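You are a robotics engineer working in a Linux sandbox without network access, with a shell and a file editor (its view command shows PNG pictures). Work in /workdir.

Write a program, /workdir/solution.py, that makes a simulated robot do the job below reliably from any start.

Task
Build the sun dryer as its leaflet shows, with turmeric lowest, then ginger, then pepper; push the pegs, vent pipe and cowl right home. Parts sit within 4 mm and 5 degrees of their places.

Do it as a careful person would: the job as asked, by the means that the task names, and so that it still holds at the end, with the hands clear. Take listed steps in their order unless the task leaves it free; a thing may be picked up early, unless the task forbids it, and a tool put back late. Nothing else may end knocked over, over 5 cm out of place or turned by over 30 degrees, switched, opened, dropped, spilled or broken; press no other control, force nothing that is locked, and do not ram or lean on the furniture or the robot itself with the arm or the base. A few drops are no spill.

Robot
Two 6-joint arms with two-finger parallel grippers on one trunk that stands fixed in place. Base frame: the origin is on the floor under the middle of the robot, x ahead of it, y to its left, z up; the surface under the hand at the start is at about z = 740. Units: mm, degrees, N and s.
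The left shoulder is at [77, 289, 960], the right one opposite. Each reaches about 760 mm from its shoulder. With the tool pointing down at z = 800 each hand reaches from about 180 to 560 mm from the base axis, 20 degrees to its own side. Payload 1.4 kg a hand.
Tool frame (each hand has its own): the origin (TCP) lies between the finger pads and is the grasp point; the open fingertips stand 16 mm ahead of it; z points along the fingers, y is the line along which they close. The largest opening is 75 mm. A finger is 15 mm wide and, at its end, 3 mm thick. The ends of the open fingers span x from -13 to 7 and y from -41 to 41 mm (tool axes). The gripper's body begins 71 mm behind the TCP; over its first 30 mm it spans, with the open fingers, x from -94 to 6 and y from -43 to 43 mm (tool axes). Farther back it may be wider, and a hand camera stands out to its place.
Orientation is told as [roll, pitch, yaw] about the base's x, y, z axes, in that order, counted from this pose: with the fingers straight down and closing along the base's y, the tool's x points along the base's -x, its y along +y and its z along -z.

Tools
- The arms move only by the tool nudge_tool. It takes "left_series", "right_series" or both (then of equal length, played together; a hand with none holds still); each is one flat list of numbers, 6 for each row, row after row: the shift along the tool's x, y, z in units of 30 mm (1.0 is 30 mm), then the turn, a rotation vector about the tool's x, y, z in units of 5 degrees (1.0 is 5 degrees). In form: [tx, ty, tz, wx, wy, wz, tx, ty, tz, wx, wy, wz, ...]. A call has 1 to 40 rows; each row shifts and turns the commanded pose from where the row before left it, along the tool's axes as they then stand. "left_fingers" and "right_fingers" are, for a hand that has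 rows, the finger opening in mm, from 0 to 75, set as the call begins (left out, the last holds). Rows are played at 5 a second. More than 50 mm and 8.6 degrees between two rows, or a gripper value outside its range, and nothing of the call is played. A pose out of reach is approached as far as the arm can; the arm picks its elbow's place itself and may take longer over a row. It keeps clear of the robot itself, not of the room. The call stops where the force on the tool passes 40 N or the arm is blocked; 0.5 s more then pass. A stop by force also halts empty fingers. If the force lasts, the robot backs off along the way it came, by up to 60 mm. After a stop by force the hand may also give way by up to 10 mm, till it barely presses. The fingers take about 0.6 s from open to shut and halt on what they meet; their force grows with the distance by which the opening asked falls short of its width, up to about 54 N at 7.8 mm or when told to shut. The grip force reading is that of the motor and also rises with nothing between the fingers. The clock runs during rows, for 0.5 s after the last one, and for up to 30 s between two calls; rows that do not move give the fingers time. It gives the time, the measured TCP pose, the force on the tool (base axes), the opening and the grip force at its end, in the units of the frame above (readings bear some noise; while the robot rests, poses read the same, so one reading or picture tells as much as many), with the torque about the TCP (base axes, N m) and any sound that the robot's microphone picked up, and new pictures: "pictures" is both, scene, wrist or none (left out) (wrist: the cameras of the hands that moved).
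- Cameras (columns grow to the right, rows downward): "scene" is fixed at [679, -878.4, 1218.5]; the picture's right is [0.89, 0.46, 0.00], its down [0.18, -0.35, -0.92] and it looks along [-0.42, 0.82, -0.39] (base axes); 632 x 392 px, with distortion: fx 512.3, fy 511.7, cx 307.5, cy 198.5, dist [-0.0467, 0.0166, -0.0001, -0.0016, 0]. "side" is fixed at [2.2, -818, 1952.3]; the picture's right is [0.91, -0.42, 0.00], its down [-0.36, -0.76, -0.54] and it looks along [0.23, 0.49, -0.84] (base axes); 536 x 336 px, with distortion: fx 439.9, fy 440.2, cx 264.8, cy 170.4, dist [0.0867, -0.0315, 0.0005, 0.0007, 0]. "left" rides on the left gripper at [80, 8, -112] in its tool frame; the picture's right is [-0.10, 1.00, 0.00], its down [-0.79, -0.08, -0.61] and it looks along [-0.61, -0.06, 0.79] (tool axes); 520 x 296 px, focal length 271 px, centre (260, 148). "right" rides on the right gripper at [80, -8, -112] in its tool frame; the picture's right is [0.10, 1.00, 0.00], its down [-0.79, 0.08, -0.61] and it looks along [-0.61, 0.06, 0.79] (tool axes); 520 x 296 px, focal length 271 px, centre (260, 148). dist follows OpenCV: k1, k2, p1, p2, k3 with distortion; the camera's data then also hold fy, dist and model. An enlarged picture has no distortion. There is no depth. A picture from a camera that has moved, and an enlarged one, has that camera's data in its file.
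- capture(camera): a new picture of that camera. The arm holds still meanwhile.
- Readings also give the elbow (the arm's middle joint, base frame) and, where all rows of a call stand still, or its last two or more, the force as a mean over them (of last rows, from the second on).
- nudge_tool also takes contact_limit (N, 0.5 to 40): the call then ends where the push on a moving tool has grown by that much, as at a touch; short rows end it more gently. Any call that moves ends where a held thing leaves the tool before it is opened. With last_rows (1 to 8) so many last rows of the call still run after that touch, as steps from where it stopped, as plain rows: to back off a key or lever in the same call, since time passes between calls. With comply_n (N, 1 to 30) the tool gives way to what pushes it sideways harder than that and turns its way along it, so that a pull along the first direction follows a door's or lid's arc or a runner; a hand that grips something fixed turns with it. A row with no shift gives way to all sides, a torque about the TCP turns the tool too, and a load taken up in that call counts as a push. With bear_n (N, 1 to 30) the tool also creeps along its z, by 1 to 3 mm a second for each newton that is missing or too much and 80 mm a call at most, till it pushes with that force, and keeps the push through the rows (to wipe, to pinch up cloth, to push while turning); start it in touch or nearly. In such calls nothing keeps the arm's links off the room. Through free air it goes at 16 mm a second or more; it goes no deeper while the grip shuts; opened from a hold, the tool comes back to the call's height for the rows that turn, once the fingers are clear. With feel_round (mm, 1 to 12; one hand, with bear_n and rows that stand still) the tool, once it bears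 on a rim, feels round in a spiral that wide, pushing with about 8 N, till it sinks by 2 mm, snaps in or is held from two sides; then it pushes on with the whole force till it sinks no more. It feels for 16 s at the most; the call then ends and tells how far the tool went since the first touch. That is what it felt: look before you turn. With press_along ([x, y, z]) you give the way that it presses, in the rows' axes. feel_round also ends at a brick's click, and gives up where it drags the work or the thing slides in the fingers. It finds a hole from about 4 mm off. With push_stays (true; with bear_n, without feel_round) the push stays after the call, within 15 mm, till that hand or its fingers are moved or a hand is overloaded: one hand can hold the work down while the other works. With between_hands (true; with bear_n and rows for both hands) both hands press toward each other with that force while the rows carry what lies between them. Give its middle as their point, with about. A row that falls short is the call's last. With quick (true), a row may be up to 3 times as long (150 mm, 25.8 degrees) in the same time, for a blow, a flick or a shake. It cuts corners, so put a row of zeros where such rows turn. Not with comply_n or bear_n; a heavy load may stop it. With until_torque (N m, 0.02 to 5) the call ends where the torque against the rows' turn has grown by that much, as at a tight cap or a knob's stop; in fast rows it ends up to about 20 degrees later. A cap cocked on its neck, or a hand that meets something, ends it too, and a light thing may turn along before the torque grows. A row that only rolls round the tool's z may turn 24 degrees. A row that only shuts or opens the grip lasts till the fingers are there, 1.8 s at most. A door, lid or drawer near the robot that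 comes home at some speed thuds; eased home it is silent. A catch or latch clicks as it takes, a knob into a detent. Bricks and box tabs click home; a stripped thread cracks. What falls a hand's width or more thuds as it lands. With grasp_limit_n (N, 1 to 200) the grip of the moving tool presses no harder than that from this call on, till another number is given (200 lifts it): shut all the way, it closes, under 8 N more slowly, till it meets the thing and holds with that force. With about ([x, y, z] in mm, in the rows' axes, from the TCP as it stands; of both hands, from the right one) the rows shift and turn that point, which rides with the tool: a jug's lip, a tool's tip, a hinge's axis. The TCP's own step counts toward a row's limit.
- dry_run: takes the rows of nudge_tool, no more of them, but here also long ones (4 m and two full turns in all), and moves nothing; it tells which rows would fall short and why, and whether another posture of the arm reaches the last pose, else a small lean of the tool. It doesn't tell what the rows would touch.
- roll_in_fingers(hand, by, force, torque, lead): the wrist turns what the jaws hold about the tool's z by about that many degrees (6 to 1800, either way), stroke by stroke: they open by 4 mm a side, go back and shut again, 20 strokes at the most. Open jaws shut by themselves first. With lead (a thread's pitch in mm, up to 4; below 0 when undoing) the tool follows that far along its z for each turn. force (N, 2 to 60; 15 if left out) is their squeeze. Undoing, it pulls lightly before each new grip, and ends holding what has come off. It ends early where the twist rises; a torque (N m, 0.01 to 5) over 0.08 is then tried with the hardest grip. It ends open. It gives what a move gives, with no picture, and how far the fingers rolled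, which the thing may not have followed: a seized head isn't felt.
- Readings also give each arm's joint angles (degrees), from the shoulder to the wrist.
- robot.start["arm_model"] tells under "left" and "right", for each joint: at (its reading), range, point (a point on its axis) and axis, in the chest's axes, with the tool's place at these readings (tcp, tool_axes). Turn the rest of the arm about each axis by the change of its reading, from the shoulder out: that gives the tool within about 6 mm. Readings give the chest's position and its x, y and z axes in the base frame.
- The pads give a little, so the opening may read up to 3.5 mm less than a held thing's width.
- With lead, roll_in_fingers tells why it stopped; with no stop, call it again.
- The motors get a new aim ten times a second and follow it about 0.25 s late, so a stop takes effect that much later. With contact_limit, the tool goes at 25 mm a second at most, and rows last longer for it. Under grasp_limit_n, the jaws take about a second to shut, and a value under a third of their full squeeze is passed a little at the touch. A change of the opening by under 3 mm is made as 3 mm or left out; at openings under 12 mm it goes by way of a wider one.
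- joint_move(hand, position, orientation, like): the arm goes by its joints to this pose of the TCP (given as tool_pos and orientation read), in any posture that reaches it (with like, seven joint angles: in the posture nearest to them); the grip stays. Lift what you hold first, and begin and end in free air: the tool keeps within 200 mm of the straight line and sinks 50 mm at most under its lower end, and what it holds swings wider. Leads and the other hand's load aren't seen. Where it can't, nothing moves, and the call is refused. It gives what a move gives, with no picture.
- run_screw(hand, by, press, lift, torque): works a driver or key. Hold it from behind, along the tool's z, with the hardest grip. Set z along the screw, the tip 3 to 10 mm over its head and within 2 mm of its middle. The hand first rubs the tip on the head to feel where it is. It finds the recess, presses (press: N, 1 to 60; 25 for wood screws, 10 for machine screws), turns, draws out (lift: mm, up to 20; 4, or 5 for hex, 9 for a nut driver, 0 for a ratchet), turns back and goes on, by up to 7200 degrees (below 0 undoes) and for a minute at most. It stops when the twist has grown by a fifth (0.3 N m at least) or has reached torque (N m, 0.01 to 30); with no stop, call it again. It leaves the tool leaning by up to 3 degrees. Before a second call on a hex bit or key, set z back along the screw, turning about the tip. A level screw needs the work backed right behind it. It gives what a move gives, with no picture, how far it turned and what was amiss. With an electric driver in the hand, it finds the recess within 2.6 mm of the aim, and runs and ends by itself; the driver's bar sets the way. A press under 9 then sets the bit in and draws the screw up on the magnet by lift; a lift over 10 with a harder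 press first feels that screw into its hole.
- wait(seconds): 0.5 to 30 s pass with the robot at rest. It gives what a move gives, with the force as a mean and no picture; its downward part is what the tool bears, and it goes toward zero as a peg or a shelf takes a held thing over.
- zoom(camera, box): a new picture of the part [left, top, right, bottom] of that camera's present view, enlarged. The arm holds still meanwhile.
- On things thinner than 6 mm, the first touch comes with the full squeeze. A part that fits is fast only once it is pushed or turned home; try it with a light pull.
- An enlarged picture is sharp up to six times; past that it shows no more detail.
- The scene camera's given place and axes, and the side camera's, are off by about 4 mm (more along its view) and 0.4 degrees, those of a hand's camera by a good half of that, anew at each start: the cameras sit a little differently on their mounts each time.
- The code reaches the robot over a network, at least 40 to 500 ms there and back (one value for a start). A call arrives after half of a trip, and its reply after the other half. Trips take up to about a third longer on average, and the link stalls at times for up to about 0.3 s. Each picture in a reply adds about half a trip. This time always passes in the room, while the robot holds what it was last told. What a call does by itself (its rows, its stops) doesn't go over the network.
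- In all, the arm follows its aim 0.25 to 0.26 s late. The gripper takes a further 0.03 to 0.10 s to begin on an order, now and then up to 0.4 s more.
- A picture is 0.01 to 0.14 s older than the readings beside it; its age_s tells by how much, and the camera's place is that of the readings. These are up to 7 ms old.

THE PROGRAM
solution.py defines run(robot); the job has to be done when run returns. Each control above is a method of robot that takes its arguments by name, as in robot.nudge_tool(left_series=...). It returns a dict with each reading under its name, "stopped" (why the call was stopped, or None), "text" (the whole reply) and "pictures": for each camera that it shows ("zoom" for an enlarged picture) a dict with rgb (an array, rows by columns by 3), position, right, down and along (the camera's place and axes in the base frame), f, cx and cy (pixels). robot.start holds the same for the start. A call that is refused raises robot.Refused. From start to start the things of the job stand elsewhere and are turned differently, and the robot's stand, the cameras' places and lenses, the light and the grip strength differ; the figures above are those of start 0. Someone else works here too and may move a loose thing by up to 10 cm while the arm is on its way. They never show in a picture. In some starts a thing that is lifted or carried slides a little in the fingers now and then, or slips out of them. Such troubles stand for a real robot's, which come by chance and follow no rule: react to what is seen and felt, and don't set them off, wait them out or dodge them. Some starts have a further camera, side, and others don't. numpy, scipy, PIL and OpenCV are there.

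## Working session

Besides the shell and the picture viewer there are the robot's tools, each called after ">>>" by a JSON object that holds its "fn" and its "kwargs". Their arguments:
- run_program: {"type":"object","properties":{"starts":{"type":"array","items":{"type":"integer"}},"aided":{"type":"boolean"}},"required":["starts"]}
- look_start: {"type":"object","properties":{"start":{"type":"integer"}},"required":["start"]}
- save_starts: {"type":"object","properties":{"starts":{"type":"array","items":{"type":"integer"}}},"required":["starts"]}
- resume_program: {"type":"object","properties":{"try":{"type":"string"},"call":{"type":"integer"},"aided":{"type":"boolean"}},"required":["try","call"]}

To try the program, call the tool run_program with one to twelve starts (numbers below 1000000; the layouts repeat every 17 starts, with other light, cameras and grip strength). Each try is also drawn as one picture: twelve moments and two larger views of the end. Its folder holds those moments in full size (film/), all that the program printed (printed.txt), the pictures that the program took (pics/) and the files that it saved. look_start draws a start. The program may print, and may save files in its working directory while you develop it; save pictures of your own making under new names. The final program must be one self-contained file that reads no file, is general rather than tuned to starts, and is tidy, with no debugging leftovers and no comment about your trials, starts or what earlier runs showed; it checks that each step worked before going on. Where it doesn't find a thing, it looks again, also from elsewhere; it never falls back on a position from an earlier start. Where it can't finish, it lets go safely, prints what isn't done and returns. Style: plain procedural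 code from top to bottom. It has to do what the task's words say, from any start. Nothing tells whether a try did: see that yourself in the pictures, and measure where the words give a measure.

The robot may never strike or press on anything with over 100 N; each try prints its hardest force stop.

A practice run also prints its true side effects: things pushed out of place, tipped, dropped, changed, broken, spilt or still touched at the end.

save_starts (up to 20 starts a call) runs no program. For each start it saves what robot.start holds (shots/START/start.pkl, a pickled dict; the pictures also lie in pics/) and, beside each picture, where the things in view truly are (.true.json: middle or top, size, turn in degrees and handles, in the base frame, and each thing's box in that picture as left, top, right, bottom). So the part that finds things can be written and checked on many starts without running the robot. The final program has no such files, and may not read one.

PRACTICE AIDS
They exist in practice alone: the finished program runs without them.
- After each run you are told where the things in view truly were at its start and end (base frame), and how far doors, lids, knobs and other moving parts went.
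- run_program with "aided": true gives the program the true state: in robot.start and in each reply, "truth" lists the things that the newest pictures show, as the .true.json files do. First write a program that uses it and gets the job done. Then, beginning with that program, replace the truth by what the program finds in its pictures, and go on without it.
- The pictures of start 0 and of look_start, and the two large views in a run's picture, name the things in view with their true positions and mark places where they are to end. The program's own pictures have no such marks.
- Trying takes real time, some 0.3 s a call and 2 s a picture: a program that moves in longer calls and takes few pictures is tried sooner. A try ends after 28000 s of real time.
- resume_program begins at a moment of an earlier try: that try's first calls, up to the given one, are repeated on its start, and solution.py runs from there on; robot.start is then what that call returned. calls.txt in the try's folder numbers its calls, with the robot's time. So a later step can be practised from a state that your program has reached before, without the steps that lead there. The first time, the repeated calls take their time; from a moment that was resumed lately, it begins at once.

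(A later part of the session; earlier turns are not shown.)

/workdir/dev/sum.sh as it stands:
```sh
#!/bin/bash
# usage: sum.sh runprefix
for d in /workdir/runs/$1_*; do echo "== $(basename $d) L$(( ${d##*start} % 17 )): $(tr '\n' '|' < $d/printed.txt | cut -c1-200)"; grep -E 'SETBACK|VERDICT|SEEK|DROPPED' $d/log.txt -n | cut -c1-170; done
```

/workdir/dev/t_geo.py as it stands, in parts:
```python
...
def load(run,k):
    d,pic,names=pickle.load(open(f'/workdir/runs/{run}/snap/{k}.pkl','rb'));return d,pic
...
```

>>> {"fn": "run_program", "kwargs": {"starts": [314,315,316,317,318,319,320,321,322], "aided": true}}

```text
start 314: the program ran to its end; ended at 1380 s after 922 calls; force stops 0; side effects: none; picture: runs/054_start314/film.png
truly, at the start (base frame, mm): slate dryer base middle [471.0, -190.0, 760.0], turned 26.0 degrees; dryer side middle [598.0, -387.0, 832.0], turned -96.0 degrees; dryer side middle [592.0, -437.0, 832.0], turned 84.0 degrees; black back panel middle [585.0, -502.0, 814.0], turned -6.0 degrees; turmeric tray middle [278.0, 58.0, 749.0], turned 135.0 degrees; ginger tray middle [435.0, 55.0, 749.0], turned -90.0 degrees; pepper tray middle [311.0, 216.0, 749.0], turned 4.0 degrees; framed front pane middle [579.0, -551.0, 814.0], turned -6.0 degrees; glazed dryer roof middle [357.0, -501.0, 754.0], turned -87.0 degrees; roof peg middle [251.0, -56.0, 747.0], turned -6.0 degrees; roof peg middle [280.0, -313.0, 747.0], turned -1.0 degrees; black vent pipe middle [544.0, -5.0, 754.0], turned -129.0 degrees; vent cowl middle [565.0, 136.0, 754.0], turned 134.0 degrees; panel holder middle [589.0, -467.0, 756.0], turned -96.0 degrees; red handwheel middle [310.0, 425.0, 748.0], turned -90.0 degrees
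truly, at the end (base frame, mm): slate dryer base middle [472.0, -191.0, 760.0], turned 26.0 degrees; dryer side middle [539.0, -158.0, 840.0], turned -154.0 degrees; dryer side middle [405.0, -224.0, 840.0], turned 26.0 degrees; black back panel middle [445.0, -140.0, 822.0], turned 26.0 degrees; turmeric tray middle [471.0, -191.0, 799.0], turned 26.0 degrees; ginger tray middle [471.0, -191.0, 831.0], turned -153.0 degrees; pepper tray middle [471.0, -192.0, 863.0], turned 27.0 degrees; framed front pane middle [497.0, -243.0, 822.0], turned 26.0 degrees; glazed dryer roof middle [472.0, -192.0, 899.0], turned 26.0 degrees; roof peg middle [397.0, -228.0, 904.0], turned 27.0 degrees; roof peg middle [546.0, -154.0, 904.0], turned -154.0 degrees; black vent pipe middle [472.0, -192.0, 926.0], turned 116.0 degrees; vent cowl middle [472.0, -192.0, 958.0], turned 130.0 degrees; red handwheel middle [310.0, 425.0, 748.0], turned -90.0 degrees; wing nut middle [315.0, 515.0, 749.0], turned -120.0 degrees; press spindle middle [495.0, 445.0, 785.0], turned -90.0 degrees
Working on the peg 1: the peg 1 was not where it had been seen
The dryer is built.
setbacks 1 cpu 79

start 315: the program ran to its end; ended at 1282 s after 844 calls; force stops 0; side effects: none; picture: runs/054_start315/film.png
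truly, at the start (base frame, mm): slate dryer base middle [396.0, -150.0, 760.0], turned -87.0 degrees; dryer side middle [479.0, -348.0, 832.0], turned -92.0 degrees; dryer side middle [478.0, -398.0, 832.0], turned 88.0 degrees; black back panel middle [476.0, -463.0, 814.0], turned -2.0 degrees; turmeric tray middle [236.0, 67.0, 749.0], turned -98.0 degrees; ginger tray middle [375.0, 67.0, 749.0], turned -81.0 degrees; pepper tray middle [475.0, 318.0, 749.0], turned -84.0 degrees; framed front pane middle [474.0, -513.0, 814.0], turned -2.0 degrees; glazed dryer roof middle [293.0, -449.0, 754.0], turned 87.0 degrees; roof peg middle [267.0, -105.0, 747.0], turned -77.0 degrees; roof peg middle [262.0, -203.0, 747.0], turned 15.0 degrees; black vent pipe middle [515.0, 35.0, 754.0], turned 88.0 degrees; vent cowl middle [410.0, 193.0, 754.0], turned -112.0 degrees; panel holder middle [477.0, -428.0, 756.0], turned -92.0 degrees; sun dryer leaflet middle [705.0, -76.0, 873.0], turned -86.0 degrees; red handwheel middle [260.0, 475.0, 748.0], turned -90.0 degrees
truly, at the end (base frame, mm): slate dryer base middle [396.0, -150.0, 760.0], turned -87.0 degrees; dryer side middle [401.0, -225.0, 840.0], turned 93.0 degrees; dryer side middle [392.0, -76.0, 840.0], turned -87.0 degrees; black back panel middle [454.0, -147.0, 822.0], turned 93.0 degrees; turmeric tray middle [396.0, -150.0, 799.0], turned 93.0 degrees; ginger tray middle [396.0, -150.0, 831.0], turned -87.0 degrees; pepper tray middle [397.0, -150.0, 863.0], turned 93.0 degrees; framed front pane middle [339.0, -152.0, 822.0], turned 93.0 degrees; glazed dryer roof middle [397.0, -151.0, 899.0], turned -87.0 degrees; roof peg middle [402.0, -234.0, 904.0], turned 93.0 degrees; roof peg middle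 [392.0, -68.0, 904.0], turned -87.0 degrees; black vent pipe middle [397.0, -151.0, 926.0], turned 138.0 degrees; vent cowl middle [397.0, -151.0, 958.0], turned -138.0 degrees; press spindle middle [445.0, 495.0, 785.0], turned -90.0 degrees; brass column middle [445.0, 555.0, 792.0], turned -90.0 degrees; red handwheel middle [260.0, 475.0, 748.0], turned -90.0 degrees
Working on the turmeric: the turmeric slipped out of the fingers
The dryer is built.
setbacks 1 cpu 77

start 316: the program ran to its end; ended at 1559 s after 897 calls; force stops 0; side effects: none; picture: runs/054_start316/film.png
truly, at the start (base frame, mm): slate dryer base middle [467.0, -3.0, 760.0], turned 24.0 degrees; dryer side middle [571.0, -191.0, 832.0], turned -80.0 degrees; dryer side middle [579.0, -240.0, 832.0], turned 100.0 degrees; black back panel middle [591.0, -304.0, 814.0], turned 10.0 degrees; turmeric tray middle [289.0, 273.0, 749.0], turned 171.0 degrees; ginger tray middle [453.0, 269.0, 749.0], turned -91.0 degrees; pepper tray middle [521.0, 457.0, 749.0], turned 135.0 degrees; framed front pane middle [599.0, -353.0, 814.0], turned 10.0 degrees; glazed dryer roof middle [300.0, -329.0, 754.0], turned 94.0 degrees; roof peg middle [332.0, 165.0, 747.0], turned 99.0 degrees; roof peg middle [260.0, 59.0, 747.0], turned -168.0 degrees; black vent pipe middle [576.0, 185.0, 754.0], turned -75.0 degrees; vent cowl middle [568.0, 308.0, 754.0], turned 57.0 degrees; panel holder middle [585.0, -270.0, 756.0], turned -80.0 degrees; red handwheel middle [310.0, 625.0, 748.0], turned -90.0 degrees; press spindle middle [495.0, 645.0, 785.0], turned -90.0 degrees
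truly, at the end (base frame, mm): slate dryer base middle [467.0, -3.0, 760.0], turned 24.0 degrees; dryer side middle [536.0, 27.0, 840.0], turned -157.0 degrees; dryer side middle [398.0, -33.0, 840.0], turned 24.0 degrees; black back panel middle [490.0, -56.0, 822.0], turned 24.0 degrees; turmeric tray middle [468.0, -3.0, 799.0], turned -156.0 degrees; ginger tray middle [466.0, -3.0, 831.0], turned 24.0 degrees; pepper tray middle [466.0, -4.0, 863.0], turned -156.0 degrees; framed front pane middle [444.0, 51.0, 822.0], turned 24.0 degrees; glazed dryer roof middle [467.0, -2.0, 899.0], turned -156.0 degrees; roof peg middle [390.0, -36.0, 904.0], turned 23.0 degrees; roof peg middle [543.0, 31.0, 904.0], turned -156.0 degrees; black vent pipe middle [467.0, -2.0, 926.0], turned 128.0 degrees; vent cowl middle [467.0, -2.0, 958.0], turned 36.0 degrees; red handwheel middle [310.0, 625.0, 748.0], turned -90.0 degrees; wing nut middle [315.0, 715.0, 749.0], turned -120.0 degrees; press beam middle [400.0, 695.0, 750.0], turned -90.0 degrees
Working on the turmeric: the turmeric slipped out of the fingers
Working on the turmeric: the turmeric was not where it had been seen
The dryer is built.
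setbacks 2 cpu 72

start 317: the program ran to its end; ended at 1170 s after 744 calls; force stops 0; side effects: none; picture: runs/054_start317/film.png
truly, at the start (base frame, mm): slate dryer base middle [445.0, -155.0, 760.0], turned -90.0 degrees; dryer side middle [506.0, -362.0, 832.0], turned -92.0 degrees; dryer side middle [504.0, -412.0, 832.0], turned 88.0 degrees; black back panel middle [502.0, -477.0, 814.0], turned -2.0 degrees; turmeric tray middle [279.0, -44.0, 749.0], turned 93.0 degrees; ginger tray middle [412.0, 96.0, 749.0], turned -100.0 degrees; pepper tray middle [259.0, 172.0, 749.0], turned 64.0 degrees; framed front pane middle [500.0, -527.0, 814.0], turned -2.0 degrees; glazed dryer roof middle [317.0, -437.0, 754.0], turned -89.0 degrees; roof peg middle [323.0, -261.0, 747.0], turned -83.0 degrees; roof peg middle [251.0, -279.0, 747.0], turned -105.0 degrees; black vent pipe middle [582.0, -106.0, 754.0], turned 130.0 degrees; vent cowl middle [595.0, 46.0, 754.0], turned -98.0 degrees; panel holder middle [503.0, -442.0, 756.0], turned -92.0 degrees
truly, at the end (base frame, mm): slate dryer base middle [446.0, -155.0, 760.0], turned -90.0 degrees; dryer side middle [447.0, -80.0, 840.0], turned -91.0 degrees; dryer side middle [445.0, -230.0, 840.0], turned 90.0 degrees; black back panel middle [504.0, -155.0, 822.0], turned 90.0 degrees; turmeric tray middle [446.0, -156.0, 799.0], turned 89.0 degrees; ginger tray middle [446.0, -155.0, 831.0], turned -90.0 degrees; pepper tray middle [446.0, -155.0, 863.0], turned 90.0 degrees; framed front pane middle [388.0, -153.0, 822.0], turned 90.0 degrees; glazed dryer roof middle [447.0, -155.0, 899.0], turned -91.0 degrees; roof peg middle [447.0, -72.0, 904.0], turned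 -90.0 degrees; roof peg middle [446.0, -239.0, 904.0], turned 90.0 degrees; black vent pipe middle [447.0, -155.0, 926.0], turned 149.0 degrees; vent cowl middle [447.0, -155.0, 958.0], turned -115.0 degrees; wing nut middle [315.0, 515.0, 749.0], turned -120.0 degrees; red handwheel middle [310.0, 425.0, 748.0], turned -90.0 degrees; press spindle middle [495.0, 445.0, 785.0], turned -90.0 degrees
The dryer is built.
setbacks 0 cpu 63

start 318: the program ran to its end; ended at 1552 s after 911 calls; force stops 0; side effects: none; picture: runs/054_start318/film.png
truly, at the start (base frame, mm): slate dryer base middle [421.0, -115.0, 760.0], turned -19.0 degrees; dryer side middle [521.0, -330.0, 832.0], turned -63.0 degrees; dryer side middle [543.0, -375.0, 832.0], turned 117.0 degrees; black back panel middle [573.0, -433.0, 814.0], turned 27.0 degrees; turmeric tray middle [201.0, 42.0, 749.0], turned -100.0 degrees; ginger tray middle [396.0, 99.0, 749.0], turned -83.0 degrees; pepper tray middle [225.0, 275.0, 749.0], turned 131.0 degrees; framed front pane middle [595.0, -477.0, 814.0], turned 27.0 degrees; glazed dryer roof middle [305.0, -396.0, 754.0], turned -103.0 degrees; roof peg middle [226.0, -73.0, 747.0], turned 132.0 degrees; roof peg middle [206.0, -151.0, 747.0], turned -110.0 degrees; black vent pipe middle [512.0, 140.0, 754.0], turned 126.0 degrees; vent cowl middle [574.0, 249.0, 754.0], turned 100.0 degrees; panel holder middle [557.0, -401.0, 756.0], turned -63.0 degrees; sun dryer leaflet middle [686.0, -18.0, 873.0], turned -87.0 degrees; red handwheel middle [260.0, 475.0, 748.0], turned -90.0 degrees
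truly, at the end (base frame, mm): slate dryer base middle [421.0, -115.0, 760.0], turned -19.0 degrees; dryer side middle [493.0, -139.0, 840.0], turned 161.0 degrees; dryer side middle [350.0, -90.0, 840.0], turned -19.0 degrees; black back panel middle [402.0, -169.0, 822.0], turned -19.0 degrees; turmeric tray middle [421.0, -113.0, 799.0], turned -19.0 degrees; ginger tray middle [421.0, -114.0, 831.0], turned -19.0 degrees; pepper tray middle [421.0, -114.0, 863.0], turned 161.0 degrees; framed front pane middle [440.0, -60.0, 822.0], turned -19.0 degrees; glazed dryer roof middle [421.0, -114.0, 899.0], turned -19.0 degrees; roof peg middle [500.0, -141.0, 904.0], turned 161.0 degrees; roof peg middle [342.0, -87.0, 904.0], turned -18.0 degrees; black vent pipe middle [421.0, -114.0, 926.0], turned 71.0 degrees; vent cowl middle [421.0, -114.0, 958.0], turned 51.0 degrees; press spindle middle [445.0, 495.0, 785.0], turned -90.0 degrees; red handwheel middle [260.0, 475.0, 748.0], turned -90.0 degrees; brass column middle [445.0, 555.0, 792.0], turned -90.0 degrees
Working on the pepper: with this grip, the place for the pepper is out of reach
Setting the pepper aside: with this grip, the place for the pepper is out of reach
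The dryer is built.
setbacks 1 cpu 76

start 319: the program ran to its end; ended at 1393 s after 895 calls; force stops 0; side effects: none; picture: runs/054_start319/film.png
truly, at the start (base frame, mm): slate dryer base middle [480.0, -173.0, 760.0], turned -84.0 degrees; dryer side middle [575.0, -391.0, 832.0], turned -84.0 degrees; dryer side middle [580.0, -441.0, 832.0], turned 96.0 degrees; black back panel middle [587.0, -506.0, 814.0], turned 6.0 degrees; turmeric tray middle [281.0, 64.0, 749.0], turned -27.0 degrees; ginger tray middle [457.0, 67.0, 749.0], turned -92.0 degrees; pepper tray middle [391.0, 298.0, 749.0], turned -106.0 degrees; framed front pane middle [592.0, -556.0, 814.0], turned 6.0 degrees; glazed dryer roof middle [386.0, -447.0, 754.0], turned -80.0 degrees; roof peg middle [273.0, -159.0, 747.0], turned -80.0 degrees; roof peg middle [272.0, -264.0, 747.0], turned -123.0 degrees; black vent pipe middle [565.0, 11.0, 754.0], turned -173.0 degrees; vent cowl middle [548.0, 217.0, 754.0], turned -33.0 degrees; panel holder middle [583.0, -471.0, 756.0], turned -84.0 degrees; red handwheel middle [310.0, 425.0, 748.0], turned -90.0 degrees
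truly, at the end (base frame, mm): slate dryer base middle [480.0, -173.0, 760.0], turned -84.0 degrees; dryer side middle [488.0, -248.0, 840.0], turned 96.0 degrees; dryer side middle [473.0, -98.0, 840.0], turned -84.0 degrees; black back panel middle [538.0, -167.0, 822.0], turned 96.0 degrees; turmeric tray middle [481.0, -174.0, 799.0], turned 96.0 degrees; ginger tray middle [481.0, -174.0, 831.0], turned -84.0 degrees; pepper tray middle [481.0, -174.0, 863.0], turned -84.0 degrees; framed front pane middle [423.0, -178.0, 822.0], turned 96.0 degrees; glazed dryer roof middle [481.0, -172.0, 899.0], turned -84.0 degrees; roof peg middle [472.0, -90.0, 904.0], turned -84.0 degrees; roof peg middle [490.0, -256.0, 904.0], turned 95.0 degrees; black vent pipe middle [481.0, -172.0, 926.0], turned 170.0 degrees; vent cowl middle [481.0, -172.0, 958.0], turned -43.0 degrees; red handwheel middle [310.0, 425.0, 748.0], turned -90.0 degrees; wing nut middle [315.0, 515.0, 749.0], turned -120.0 degrees; press spindle middle [495.0, 445.0, 785.0], turned -90.0 degrees
Working on the pepper: the holder was not where it had been seen
The dryer is built.
setbacks 1 cpu 80

start 320: the program ran to its end; ended at 1024 s after 703 calls; force stops 0; side effects: none; picture: runs/054_start320/film.png
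truly, at the start (base frame, mm): slate dryer base middle [430.0, 8.0, 760.0], turned -93.0 degrees; dryer side middle [487.0, -222.0, 832.0], turned -86.0 degrees; dryer side middle [491.0, -272.0, 832.0], turned 94.0 degrees; black back panel middle [495.0, -336.0, 814.0], turned 4.0 degrees; turmeric tray middle [286.0, 291.0, 749.0], turned -88.0 degrees; ginger tray middle [451.0, 243.0, 749.0], turned -94.0 degrees; pepper tray middle [345.0, 448.0, 749.0], turned -11.0 degrees; framed front pane middle [498.0, -386.0, 814.0], turned 4.0 degrees; glazed dryer roof middle [304.0, -255.0, 754.0], turned -95.0 degrees; roof peg middle [274.0, 53.0, 747.0], turned 73.0 degrees; roof peg middle [233.0, -51.0, 747.0], turned -144.0 degrees; black vent pipe middle [580.0, 81.0, 754.0], turned -124.0 degrees; vent cowl middle [568.0, 331.0, 754.0], turned 169.0 degrees; panel holder middle [493.0, -302.0, 756.0], turned -86.0 degrees
truly, at the end (base frame, mm): slate dryer base middle [430.0, 8.0, 760.0], turned -93.0 degrees; dryer side middle [435.0, 83.0, 840.0], turned -93.0 degrees; dryer side middle [427.0, -67.0, 840.0], turned 87.0 degrees; black back panel middle [488.0, 4.0, 822.0], turned 87.0 degrees; turmeric tray middle [432.0, 8.0, 799.0], turned 87.0 degrees; ginger tray middle [431.0, 8.0, 831.0], turned -93.0 degrees; pepper tray middle [431.0, 8.0, 863.0], turned -93.0 degrees; framed front pane middle [373.0, 10.0, 822.0], turned 87.0 degrees; glazed dryer roof middle [431.0, 7.0, 899.0], turned -93.0 degrees; roof peg middle [426.0, -75.0, 904.0], turned 87.0 degrees; black vent pipe middle [431.0, 7.0, 926.0], turned 177.0 degrees; vent cowl middle [431.0, 7.0, 958.0], turned 151.0 degrees; red handwheel middle [310.0, 625.0, 748.0], turned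 -90.0 degrees; press spindle middle [495.0, 645.0, 785.0], turned -90.0 degrees; press beam middle [400.0, 695.0, 750.0], turned -90.0 degrees; brass column middle [495.0, 705.0, 792.0], turned -90.0 degrees
The dryer is built.
setbacks 0 cpu 63

start 321: the program ran to its end; ended at 1109 s after 715 calls; force stops 0; side effects: none; picture: runs/054_start321/film.png
truly, at the start (base frame, mm): slate dryer base middle [489.0, 2.0, 760.0], turned 91.0 degrees; dryer side middle [490.0, -191.0, 832.0], turned -81.0 degrees; dryer side middle [499.0, -240.0, 832.0], turned 99.0 degrees; black back panel middle [509.0, -304.0, 814.0], turned 9.0 degrees; turmeric tray middle [263.0, 376.0, 749.0], turned -96.0 degrees; ginger tray middle [389.0, 282.0, 749.0], turned -92.0 degrees; pepper tray middle [458.0, 486.0, 749.0], turned -31.0 degrees; framed front pane middle [517.0, -353.0, 814.0], turned 9.0 degrees; glazed dryer roof middle [311.0, -285.0, 754.0], turned -95.0 degrees; roof peg middle [291.0, -30.0, 747.0], turned 170.0 degrees; roof peg middle [283.0, 96.0, 747.0], turned -169.0 degrees; black vent pipe middle [512.0, 268.0, 754.0], turned -151.0 degrees; vent cowl middle [496.0, 345.0, 754.0], turned -120.0 degrees; panel holder middle [503.0, -270.0, 756.0], turned -81.0 degrees; sun dryer leaflet middle [717.0, 213.0, 873.0], turned -92.0 degrees
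truly, at the end (base frame, mm): slate dryer base middle [490.0, 2.0, 760.0], turned 91.0 degrees; dryer side middle [492.0, -73.0, 840.0], turned 91.0 degrees; dryer side middle [488.0, 77.0, 840.0], turned -89.0 degrees; black back panel middle [548.0, 3.0, 822.0], turned 91.0 degrees; turmeric tray middle [489.0, 2.0, 799.0], turned 91.0 degrees; ginger tray middle [490.0, 2.0, 831.0], turned -89.0 degrees; pepper tray middle [490.0, 1.0, 863.0], turned -88.0 degrees; framed front pane middle [432.0, 0.0, 822.0], turned 91.0 degrees; glazed dryer roof middle [491.0, 1.0, 899.0], turned -89.0 degrees; roof peg middle [488.0, 85.0, 904.0], turned -88.0 degrees; roof peg middle [492.0, -82.0, 904.0], turned 91.0 degrees; black vent pipe middle [491.0, 1.0, 926.0], turned -179.0 degrees; vent cowl middle [491.0, 1.0, 958.0], turned 166.0 degrees; red handwheel middle [310.0, 625.0, 748.0], turned -90.0 degrees; press spindle middle [495.0, 645.0, 785.0], turned -90.0 degrees; press beam middle [400.0, 695.0, 750.0], turned -90.0 degrees
The dryer is built.
setbacks 0 cpu 61

start 322: the program ran to its end; ended at 1653 s after 1034 calls; force stops 0; side effects: none; picture: runs/054_start322/film.png
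truly, at the start (base frame, mm): slate dryer base middle [398.0, -25.0, 760.0], turned -86.0 degrees; dryer side middle [613.0, -235.0, 832.0], turned -121.0 degrees; dryer side middle [587.0, -277.0, 832.0], turned 59.0 degrees; black back panel middle [553.0, -333.0, 814.0], turned -31.0 degrees; turmeric tray middle [257.0, 357.0, 749.0], turned 179.0 degrees; ginger tray middle [279.0, 203.0, 749.0], turned -110.0 degrees; pepper tray middle [484.0, 405.0, 749.0], turned 175.0 degrees; framed front pane middle [527.0, -376.0, 814.0], turned -31.0 degrees; glazed dryer roof middle [309.0, -331.0, 754.0], turned 87.0 degrees; roof peg middle [220.0, -18.0, 747.0], turned -6.0 degrees; roof peg middle [167.0, -204.0, 747.0], turned 87.0 degrees; black vent pipe middle [534.0, 81.0, 754.0], turned 60.0 degrees; vent cowl middle [508.0, 258.0, 754.0], turned -141.0 degrees; sun dryer leaflet middle [690.0, 101.0, 873.0], turned -91.0 degrees; panel holder middle [571.0, -303.0, 756.0], turned -121.0 degrees
truly, at the end (base frame, mm): slate dryer base middle [398.0, -25.0, 760.0], turned -86.0 degrees; dryer side middle [403.0, -100.0, 840.0], turned 94.0 degrees; dryer side middle [392.0, 50.0, 840.0], turned -87.0 degrees; black back panel middle [456.0, -21.0, 822.0], turned 94.0 degrees; turmeric tray middle [398.0, -25.0, 799.0], turned 94.0 degrees; ginger tray middle [398.0, -25.0, 831.0], turned 94.0 degrees; pepper tray middle [398.0, -26.0, 863.0], turned 94.0 degrees; framed front pane middle [340.0, -28.0, 822.0], turned 94.0 degrees; glazed dryer roof middle [398.0, -26.0, 899.0], turned 94.0 degrees; roof peg middle [404.0, -109.0, 904.0], turned 94.0 degrees; roof peg middle [392.0, 58.0, 904.0], turned -86.0 degrees; black vent pipe middle [398.0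, -26.0, 926.0], turned -162.0 degrees; vent cowl middle [398.0, -26.0, 958.0], turned -138.0 degrees; press spindle middle [445.0, 595.0, 785.0], turned -90.0 degrees; brass column middle [445.0, 655.0, 792.0], turned -90.0 degrees; press beam middle [350.0, 645.0, 750.0], turned -90.0 degrees
Working on the pepper: the pepper was not where it had been seen
Working on the pepper: the pepper was not where it had been seen
The dryer is built.
setbacks 2 cpu 93
```

```bash
cd /workdir && dev/sum.sh 054; L=runs/054_start314/log.txt; grep -A4 "right_fingers=9.5" $L | cut -c1-160 | head -8; grep -h "truth peg" runs/054_start320/log.txt | tail -3 | cut -c1-140
```

```text
== 054_start314 L8: Working on the peg 1: the peg 1 was not where it had been seen|The dryer is built.|setbacks 1 cpu 79|
2151:SETBACK peg 1 the peg 1 was not where it had been seen 
2324:  SEEK peg 1 [([251.0, -56.0, 747.0], -6.0, 0, [740.0, 754.0]), ([253.0, -263.0, 747.0], -139.0, 0, [740.0, 754.0])]
3395:VERDICT side 1:0.4 side 2:0.6 back:1.6 turmeric:1.1 ginger:1.2 pepper:1.4 pane:0.9 roof:0.6 peg 1:1.0 peg 2:1.6 pipe:0.6 cowl:0.6
== 054_start315 L9: Working on the turmeric: the turmeric slipped out of the fingers|The dryer is built.|setbacks 1 cpu 77|
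959:SETBACK turmeric the turmeric slipped out of the fingers 
1103:  SEEK turmeric [([273.0, 295.0, 749.0], -98.0, 0, [740.0, 758.0])]
3203:VERDICT side 1:0.4 side 2:0.7 back:0.4 turmeric:0.3 ginger:0.4 pepper:0.8 pane:2.0 roof:0.7 peg 1:1.4 peg 2:0.9 pipe:0.6 cowl:0.6
== 054_start316 L10: Working on the turmeric: the turmeric slipped out of the fingers|Working on the turmeric: the turmeric was not where it had been seen|The dryer is built.|setbacks 2 cpu 72|
1115:SETBACK turmeric the turmeric slipped out of the fingers 
1289:  SEEK turmeric [([283.0, 274.0, 749.0], 174.0, 0, [740.0, 758.0])]
1389:SETBACK turmeric the turmeric was not where it had been seen 
3407:VERDICT side 1:0.8 side 2:0.5 back:0.6 turmeric:1.2 ginger:0.9 pepper:0.8 pane:1.2 roof:1.8 peg 1:1.3 peg 2:2.2 pipe:1.9 cowl:2.1
== 054_start317 L11: The dryer is built.|setbacks 0 cpu 63|
2847:VERDICT side 1:0.2 side 2:0.7 back:0.7 turmeric:0.9 ginger:0.3 pepper:0.4 pane:1.7 roof:0.7 peg 1:1.5 peg 2:1.0 pipe:0.7 cowl:0.7
== 054_start318 L12: Working on the pepper: with this grip, the place for the pepper is out of reach|Setting the pepper aside: with this grip, the place for the pepper is out of reach|The dryer is built.|setbacks 1 cpu 76
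1726:SETBACK pepper with this grip, the place for the pepper is out of reach 
1753:  SETBACK aside with this grip, the place for the pepper is out of reach
3388:VERDICT side 1:1.4 side 2:0.8 back:0.8 turmeric:1.9 ginger:0.9 pepper:0.9 pane:0.6 roof:1.0 peg 1:1.8 peg 2:1.3 pipe:1.0 cowl:1.1
== 054_start319 L13: Working on the pepper: the holder was not where it had been seen|The dryer is built.|setbacks 1 cpu 80|
1722:SETBACK pepper the holder was not where it had been seen 
1896:  SEEK pepper [([432.0, 242.0, 749.0], -107.0, 0, [740.0, 758.0])]
3401:VERDICT side 1:0.8 side 2:1.0 back:0.5 turmeric:1.6 ginger:1.7 pepper:1.8 pane:1.1 roof:1.2 peg 1:2.3 peg 2:1.0 pipe:1.2 cowl:1.2
== 054_start320 L14: The dryer is built.|setbacks 0 cpu 63|
2649:VERDICT side 1:0.5 side 2:1.0 back:0.6 turmeric:1.8 ginger:0.7 pepper:0.6 pane:1.4 roof:1.0 peg 1:0.4 peg 2:0.7 pipe:0.9 cowl:0.9
== 054_start321 L15: The dryer is built.|setbacks 0 cpu 61|
2761:VERDICT side 1:0.8 side 2:0.3 back:0.7 turmeric:0.7 ginger:0.5 pepper:1.4 pane:1.0 roof:2.2 peg 1:0.7 peg 2:2.3 pipe:2.3 cowl:2.5
== 054_start322 L16: Working on the pepper: the pepper was not where it had been seen|Working on the pepper: the pepper was not where it had been seen|The dryer is built.|setbacks 2 cpu 93|
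2244:SETBACK pepper the pepper was not where it had been seen 
2430:SETBACK pepper the pepper was not where it had been seen 
4016:VERDICT side 1:0.2 side 2:1.2 back:0.4 turmeric:0.2 ginger:0.2 pepper:0.7 pane:1.0 roof:0.7 peg 1:1.6 peg 2:1.5 pipe:0.6 cowl:0.6
  [520] 744s nudge_tool right n3 0.0mm pos[516.5, -236.9, 882.1] F[-2.47, -0.03, 0.49] gap9.9 g0.0 right_fingers=9.5
  [521] 745s nudge_tool right n3 6.0mm pos[518.1, -236.6, 888.6] F[-1.8, 0.0, -1.1] gap9.9 g0.1 
  [522] 746s nudge_tool right n3 0.0mm pos[518.2, -237.0, 888.8] F[0.09, 0.3, -1.57] gap13.9 g0.1 right_fingers=14.0
  [523] 748s nudge_tool right n3 18.5mm pos[518.8, -237.2, 906.6] F[2.0, 1.4, -1.2] gap13.9 g0.0 
  [524] 749s nudge_tool right n4 24.9mm pos[518.0, -238.9, 930.5] F[0.3, 0.8, -2.9] gap13.9 g0.0 
    truth peg 2 in base [-82.94  -0.36 164.08] est [-82.77   0.11 164.84] yaw 87.00 est 87.10 tilt 0 [897.0, 911.0] [47.0, 14.0, 14.0]
    truth peg 1 in base [-82.91  -0.4  164.09] est [ 82.94   0.31 164.14] yaw 87.00 est -93.30 tilt 0 [897.0, 911.0] [47.0, 14.0, 14.0]
    truth peg 2 in base [-82.94  -0.24 164.08] est [-82.96   0.05 164.71] yaw 87.00 est 87.10 tilt 0 [897.0, 911.0] [47.0, 14.0, 14.0]
```

View /workdir/runs/054_start316/film.png

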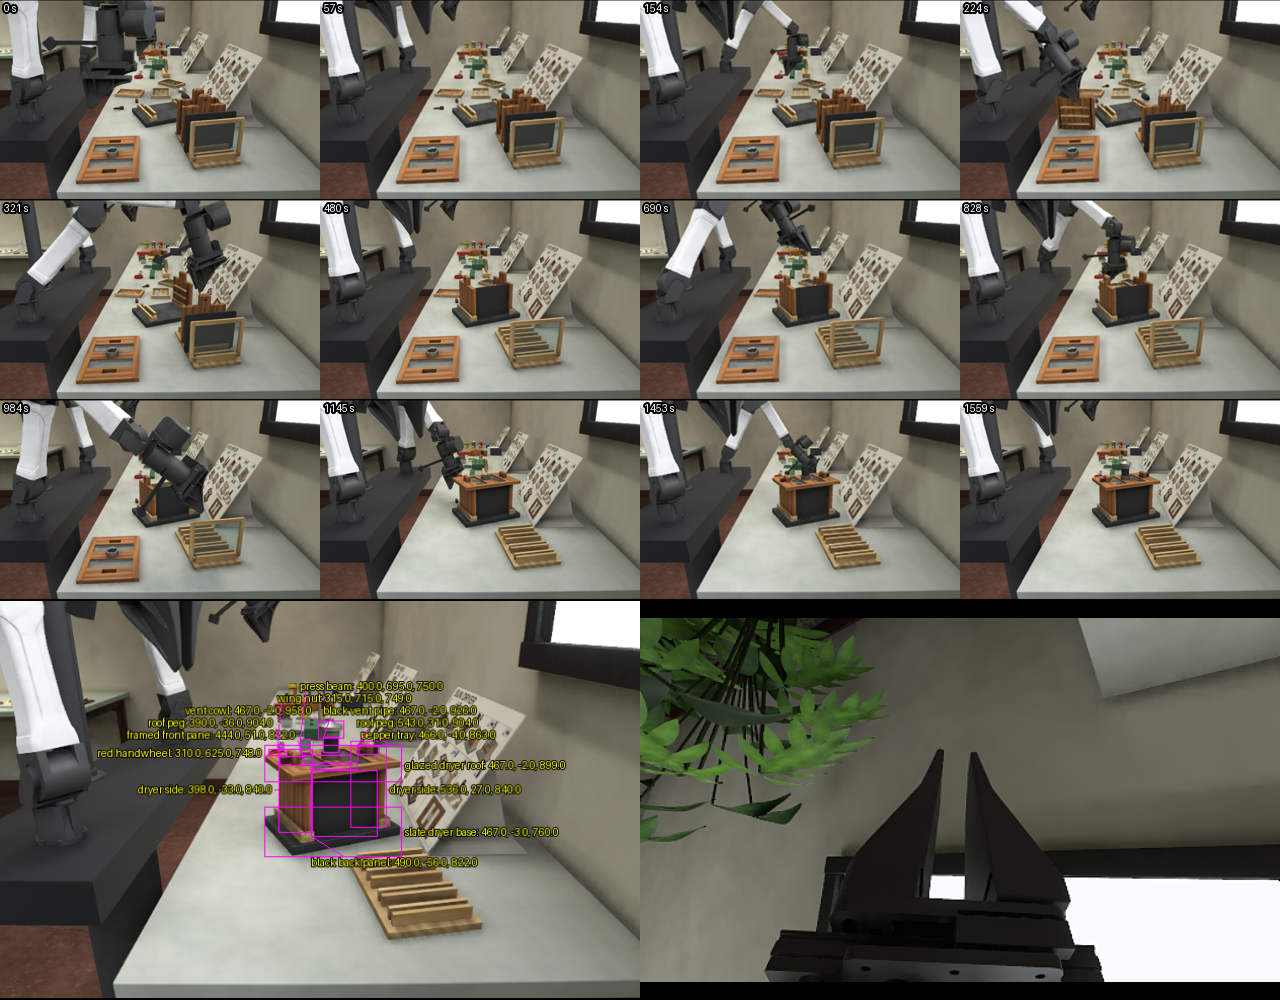

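>>> {"fn": "look_start", "kwargs": {"start": 15}}

```text
time_s: 0.0
left_tool_pos: [316.9, 235.9, 1005.7]
left_orientation: [-0.1, -0.2, -0.4]
left_ft_force: [-0.7, -0.2, -1.1]
left_ft_torque: [-0.01, 0.02, 0.0]
left_finger_gap: 75.0
left_finger_force: 0.0
left_joint angles: [12.1, 7.8, 0.0, 90.3, 81.7, 90.0, 11.7]
left_elbow: [114.9, 288.1, 1222.1]
right_tool_pos: [286.3, -423.3, 964.8]
right_orientation: [-0.5, 0.1, -0.3]
right_ft_force: [-0.5, 0.3, -0.4]
right_ft_torque: [-0.06, 0.01, -0.04]
right_finger_gap: 75.0
right_finger_force: 0.1
right_joint angles: [-24.3, 5.4, 0.0, 102.4, 72.1, 90.5, -24.0]
right_elbow: [101.0, -318.0, 1223.1]
chest position: [0.0, 0.0, 959.9]
chest axes: [[1.0, 0.0, 0.0], [0.0, 1.0, 0.0], [0.0, 0.0, 1.0]]
pictures: runs/055_start15/pics/000_scene.png, runs/055_start15/pics/000_right.png, runs/055_start15/pics/000_left.png, runs/055_start15/pics/000_side.png
```

```bash
cd /workdir && ls pics | head -50; python3 - <<'E'
import json
t=json.load(open('/workdir/shots/15/pics/000_scene.true.json'))
print([k for k in t]);print([x for x in t['things'] if 'base' in x['name']])
E
```

```text
['time_s', 'things']
[{'name': 'slate dryer base', 'centre': [489.0, 2.0, 760.0], 'size': [240.0, 170.0, 40.0], 'yaw': 91.0, 'tilt': 0, 'foot_top_z': [740.0, 780.0], 'box': [252, 180, 363, 245]}]
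```

View /workdir/runs/055_start15/pics/000_scene.png

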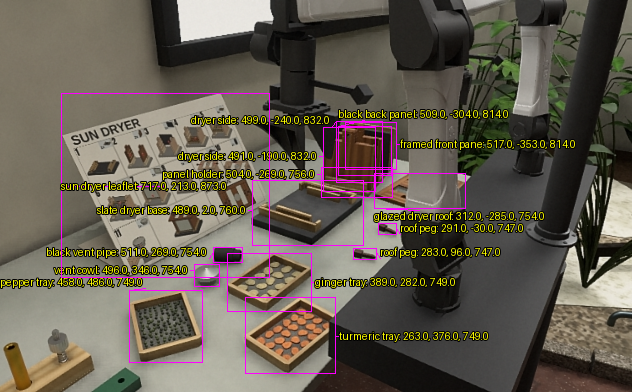

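```bash
cd /workdir && for d in runs/00[1-9]* runs/01*; do echo $d $(ls $d/pics 2>/dev/null | wc -l) $(ls $d | grep -v "pics\|film\|calls\|printed" | head -5); done | head -30; ls dev/*.png | head -80 | tr '\n' ' '
```

```text
runs/002_start1 8
runs/003_start0 30 solution.py
runs/004_start1 32 solution.py
runs/005_start0 88 geo0.pkl solution.py
runs/006_start15 8 solution.py
runs/006_start6 8 solution.py
runs/006_start8 8 solution.py
runs/007_start15 26 geo.pkl solution.py
runs/007_start6 26 geo.pkl solution.py
runs/008_start0 16 grip.pkl solution.py
runs/009_start0 168 cal.pkl solution.py
runs/009_start10 168 cal.pkl solution.py
runs/009_start3 168 cal.pkl solution.py
runs/011_start14 92 ck_0020_side1.pkl ck_0046_hoverside1.pkl ck_0053_side2.pkl ck_0079_hoverside2.pkl ck_0086_back.pkl
runs/011_start5 136 ck_0020_side1.pkl ck_0049_hoverside1.pkl ck_0056_side2.pkl ck_0083_hoverside2.pkl ck_0090_back.pkl
runs/012_start14 8 log.txt solution.py
runs/013_start14 8 log.txt solution.py track.pkl
runs/014_start15 148 ck_0020_side1.pkl ck_0037_hoverside1.pkl ck_0044_side2.pkl ck_0064_hoverside2.pkl ck_0071_back.pkl
runs/014_start2 48 ck_0020_side1.pkl ck_0041_hoverside1.pkl ck_0048_side2.pkl log.txt solution.py
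runs/014_start5 168 ck_0020_side1.pkl ck_0041_hoverside1.pkl ck_0048_side2.pkl ck_0072_hoverside2.pkl ck_0079_back.pkl
runs/015_start2 4 log.txt solution.py
runs/016_start5 14 log.txt solution.py
runs/017_start5 16 log.txt solution.py
runs/018_start5 0 log.txt solution.py
runs/019_start5 0 log.txt solution.py stiff.pklls: cannot access 'dev/*.png': No such file or directory
```

```bash
cd /workdir && python3 - <<'E'
import glob,cv2,numpy as np
for run in ('003_start0','007_start15'):
    fs=[f for f in sorted(glob.glob(f'runs/{run}/pics/*.png'))]
    print(run,[f.split('/')[-1] for f in fs])
    ims=[cv2.resize(cv2.imread(f),(380,228)) for f in fs]
    for im,f in zip(ims,fs): cv2.putText(im,f.split('/')[-1],(4,14),0,0.45,(0,255,255),1)
    while len(ims)%4: ims.append(ims[0]*0)
    cv2.imwrite(f'/tmp/m_{run}.png',np.vstack([np.hstack(ims[i:i+4]) for i in range(0,len(ims),4)]))
E
```

```text
003_start0 ['000_left.png', '000_right.png', '000_scene.png', '000_side.png', '001_zoom.png', '002_zoom.png', '003_zoom.png', '004_zoom.png', '005_zoom.png', '006_zoom.png', '008_left.png', '009_zoom.png', '011_left.png', '013_zoom.png', '014_zoom.png']
007_start15 ['000_left.png', '000_right.png', '000_scene.png', '000_side.png', '003_zoom.png', '004_zoom.png', '005_zoom.png', '006_zoom.png', '007_zoom.png', '008_zoom.png', '009_zoom.png', '010_zoom.png', '011_zoom.png']
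```

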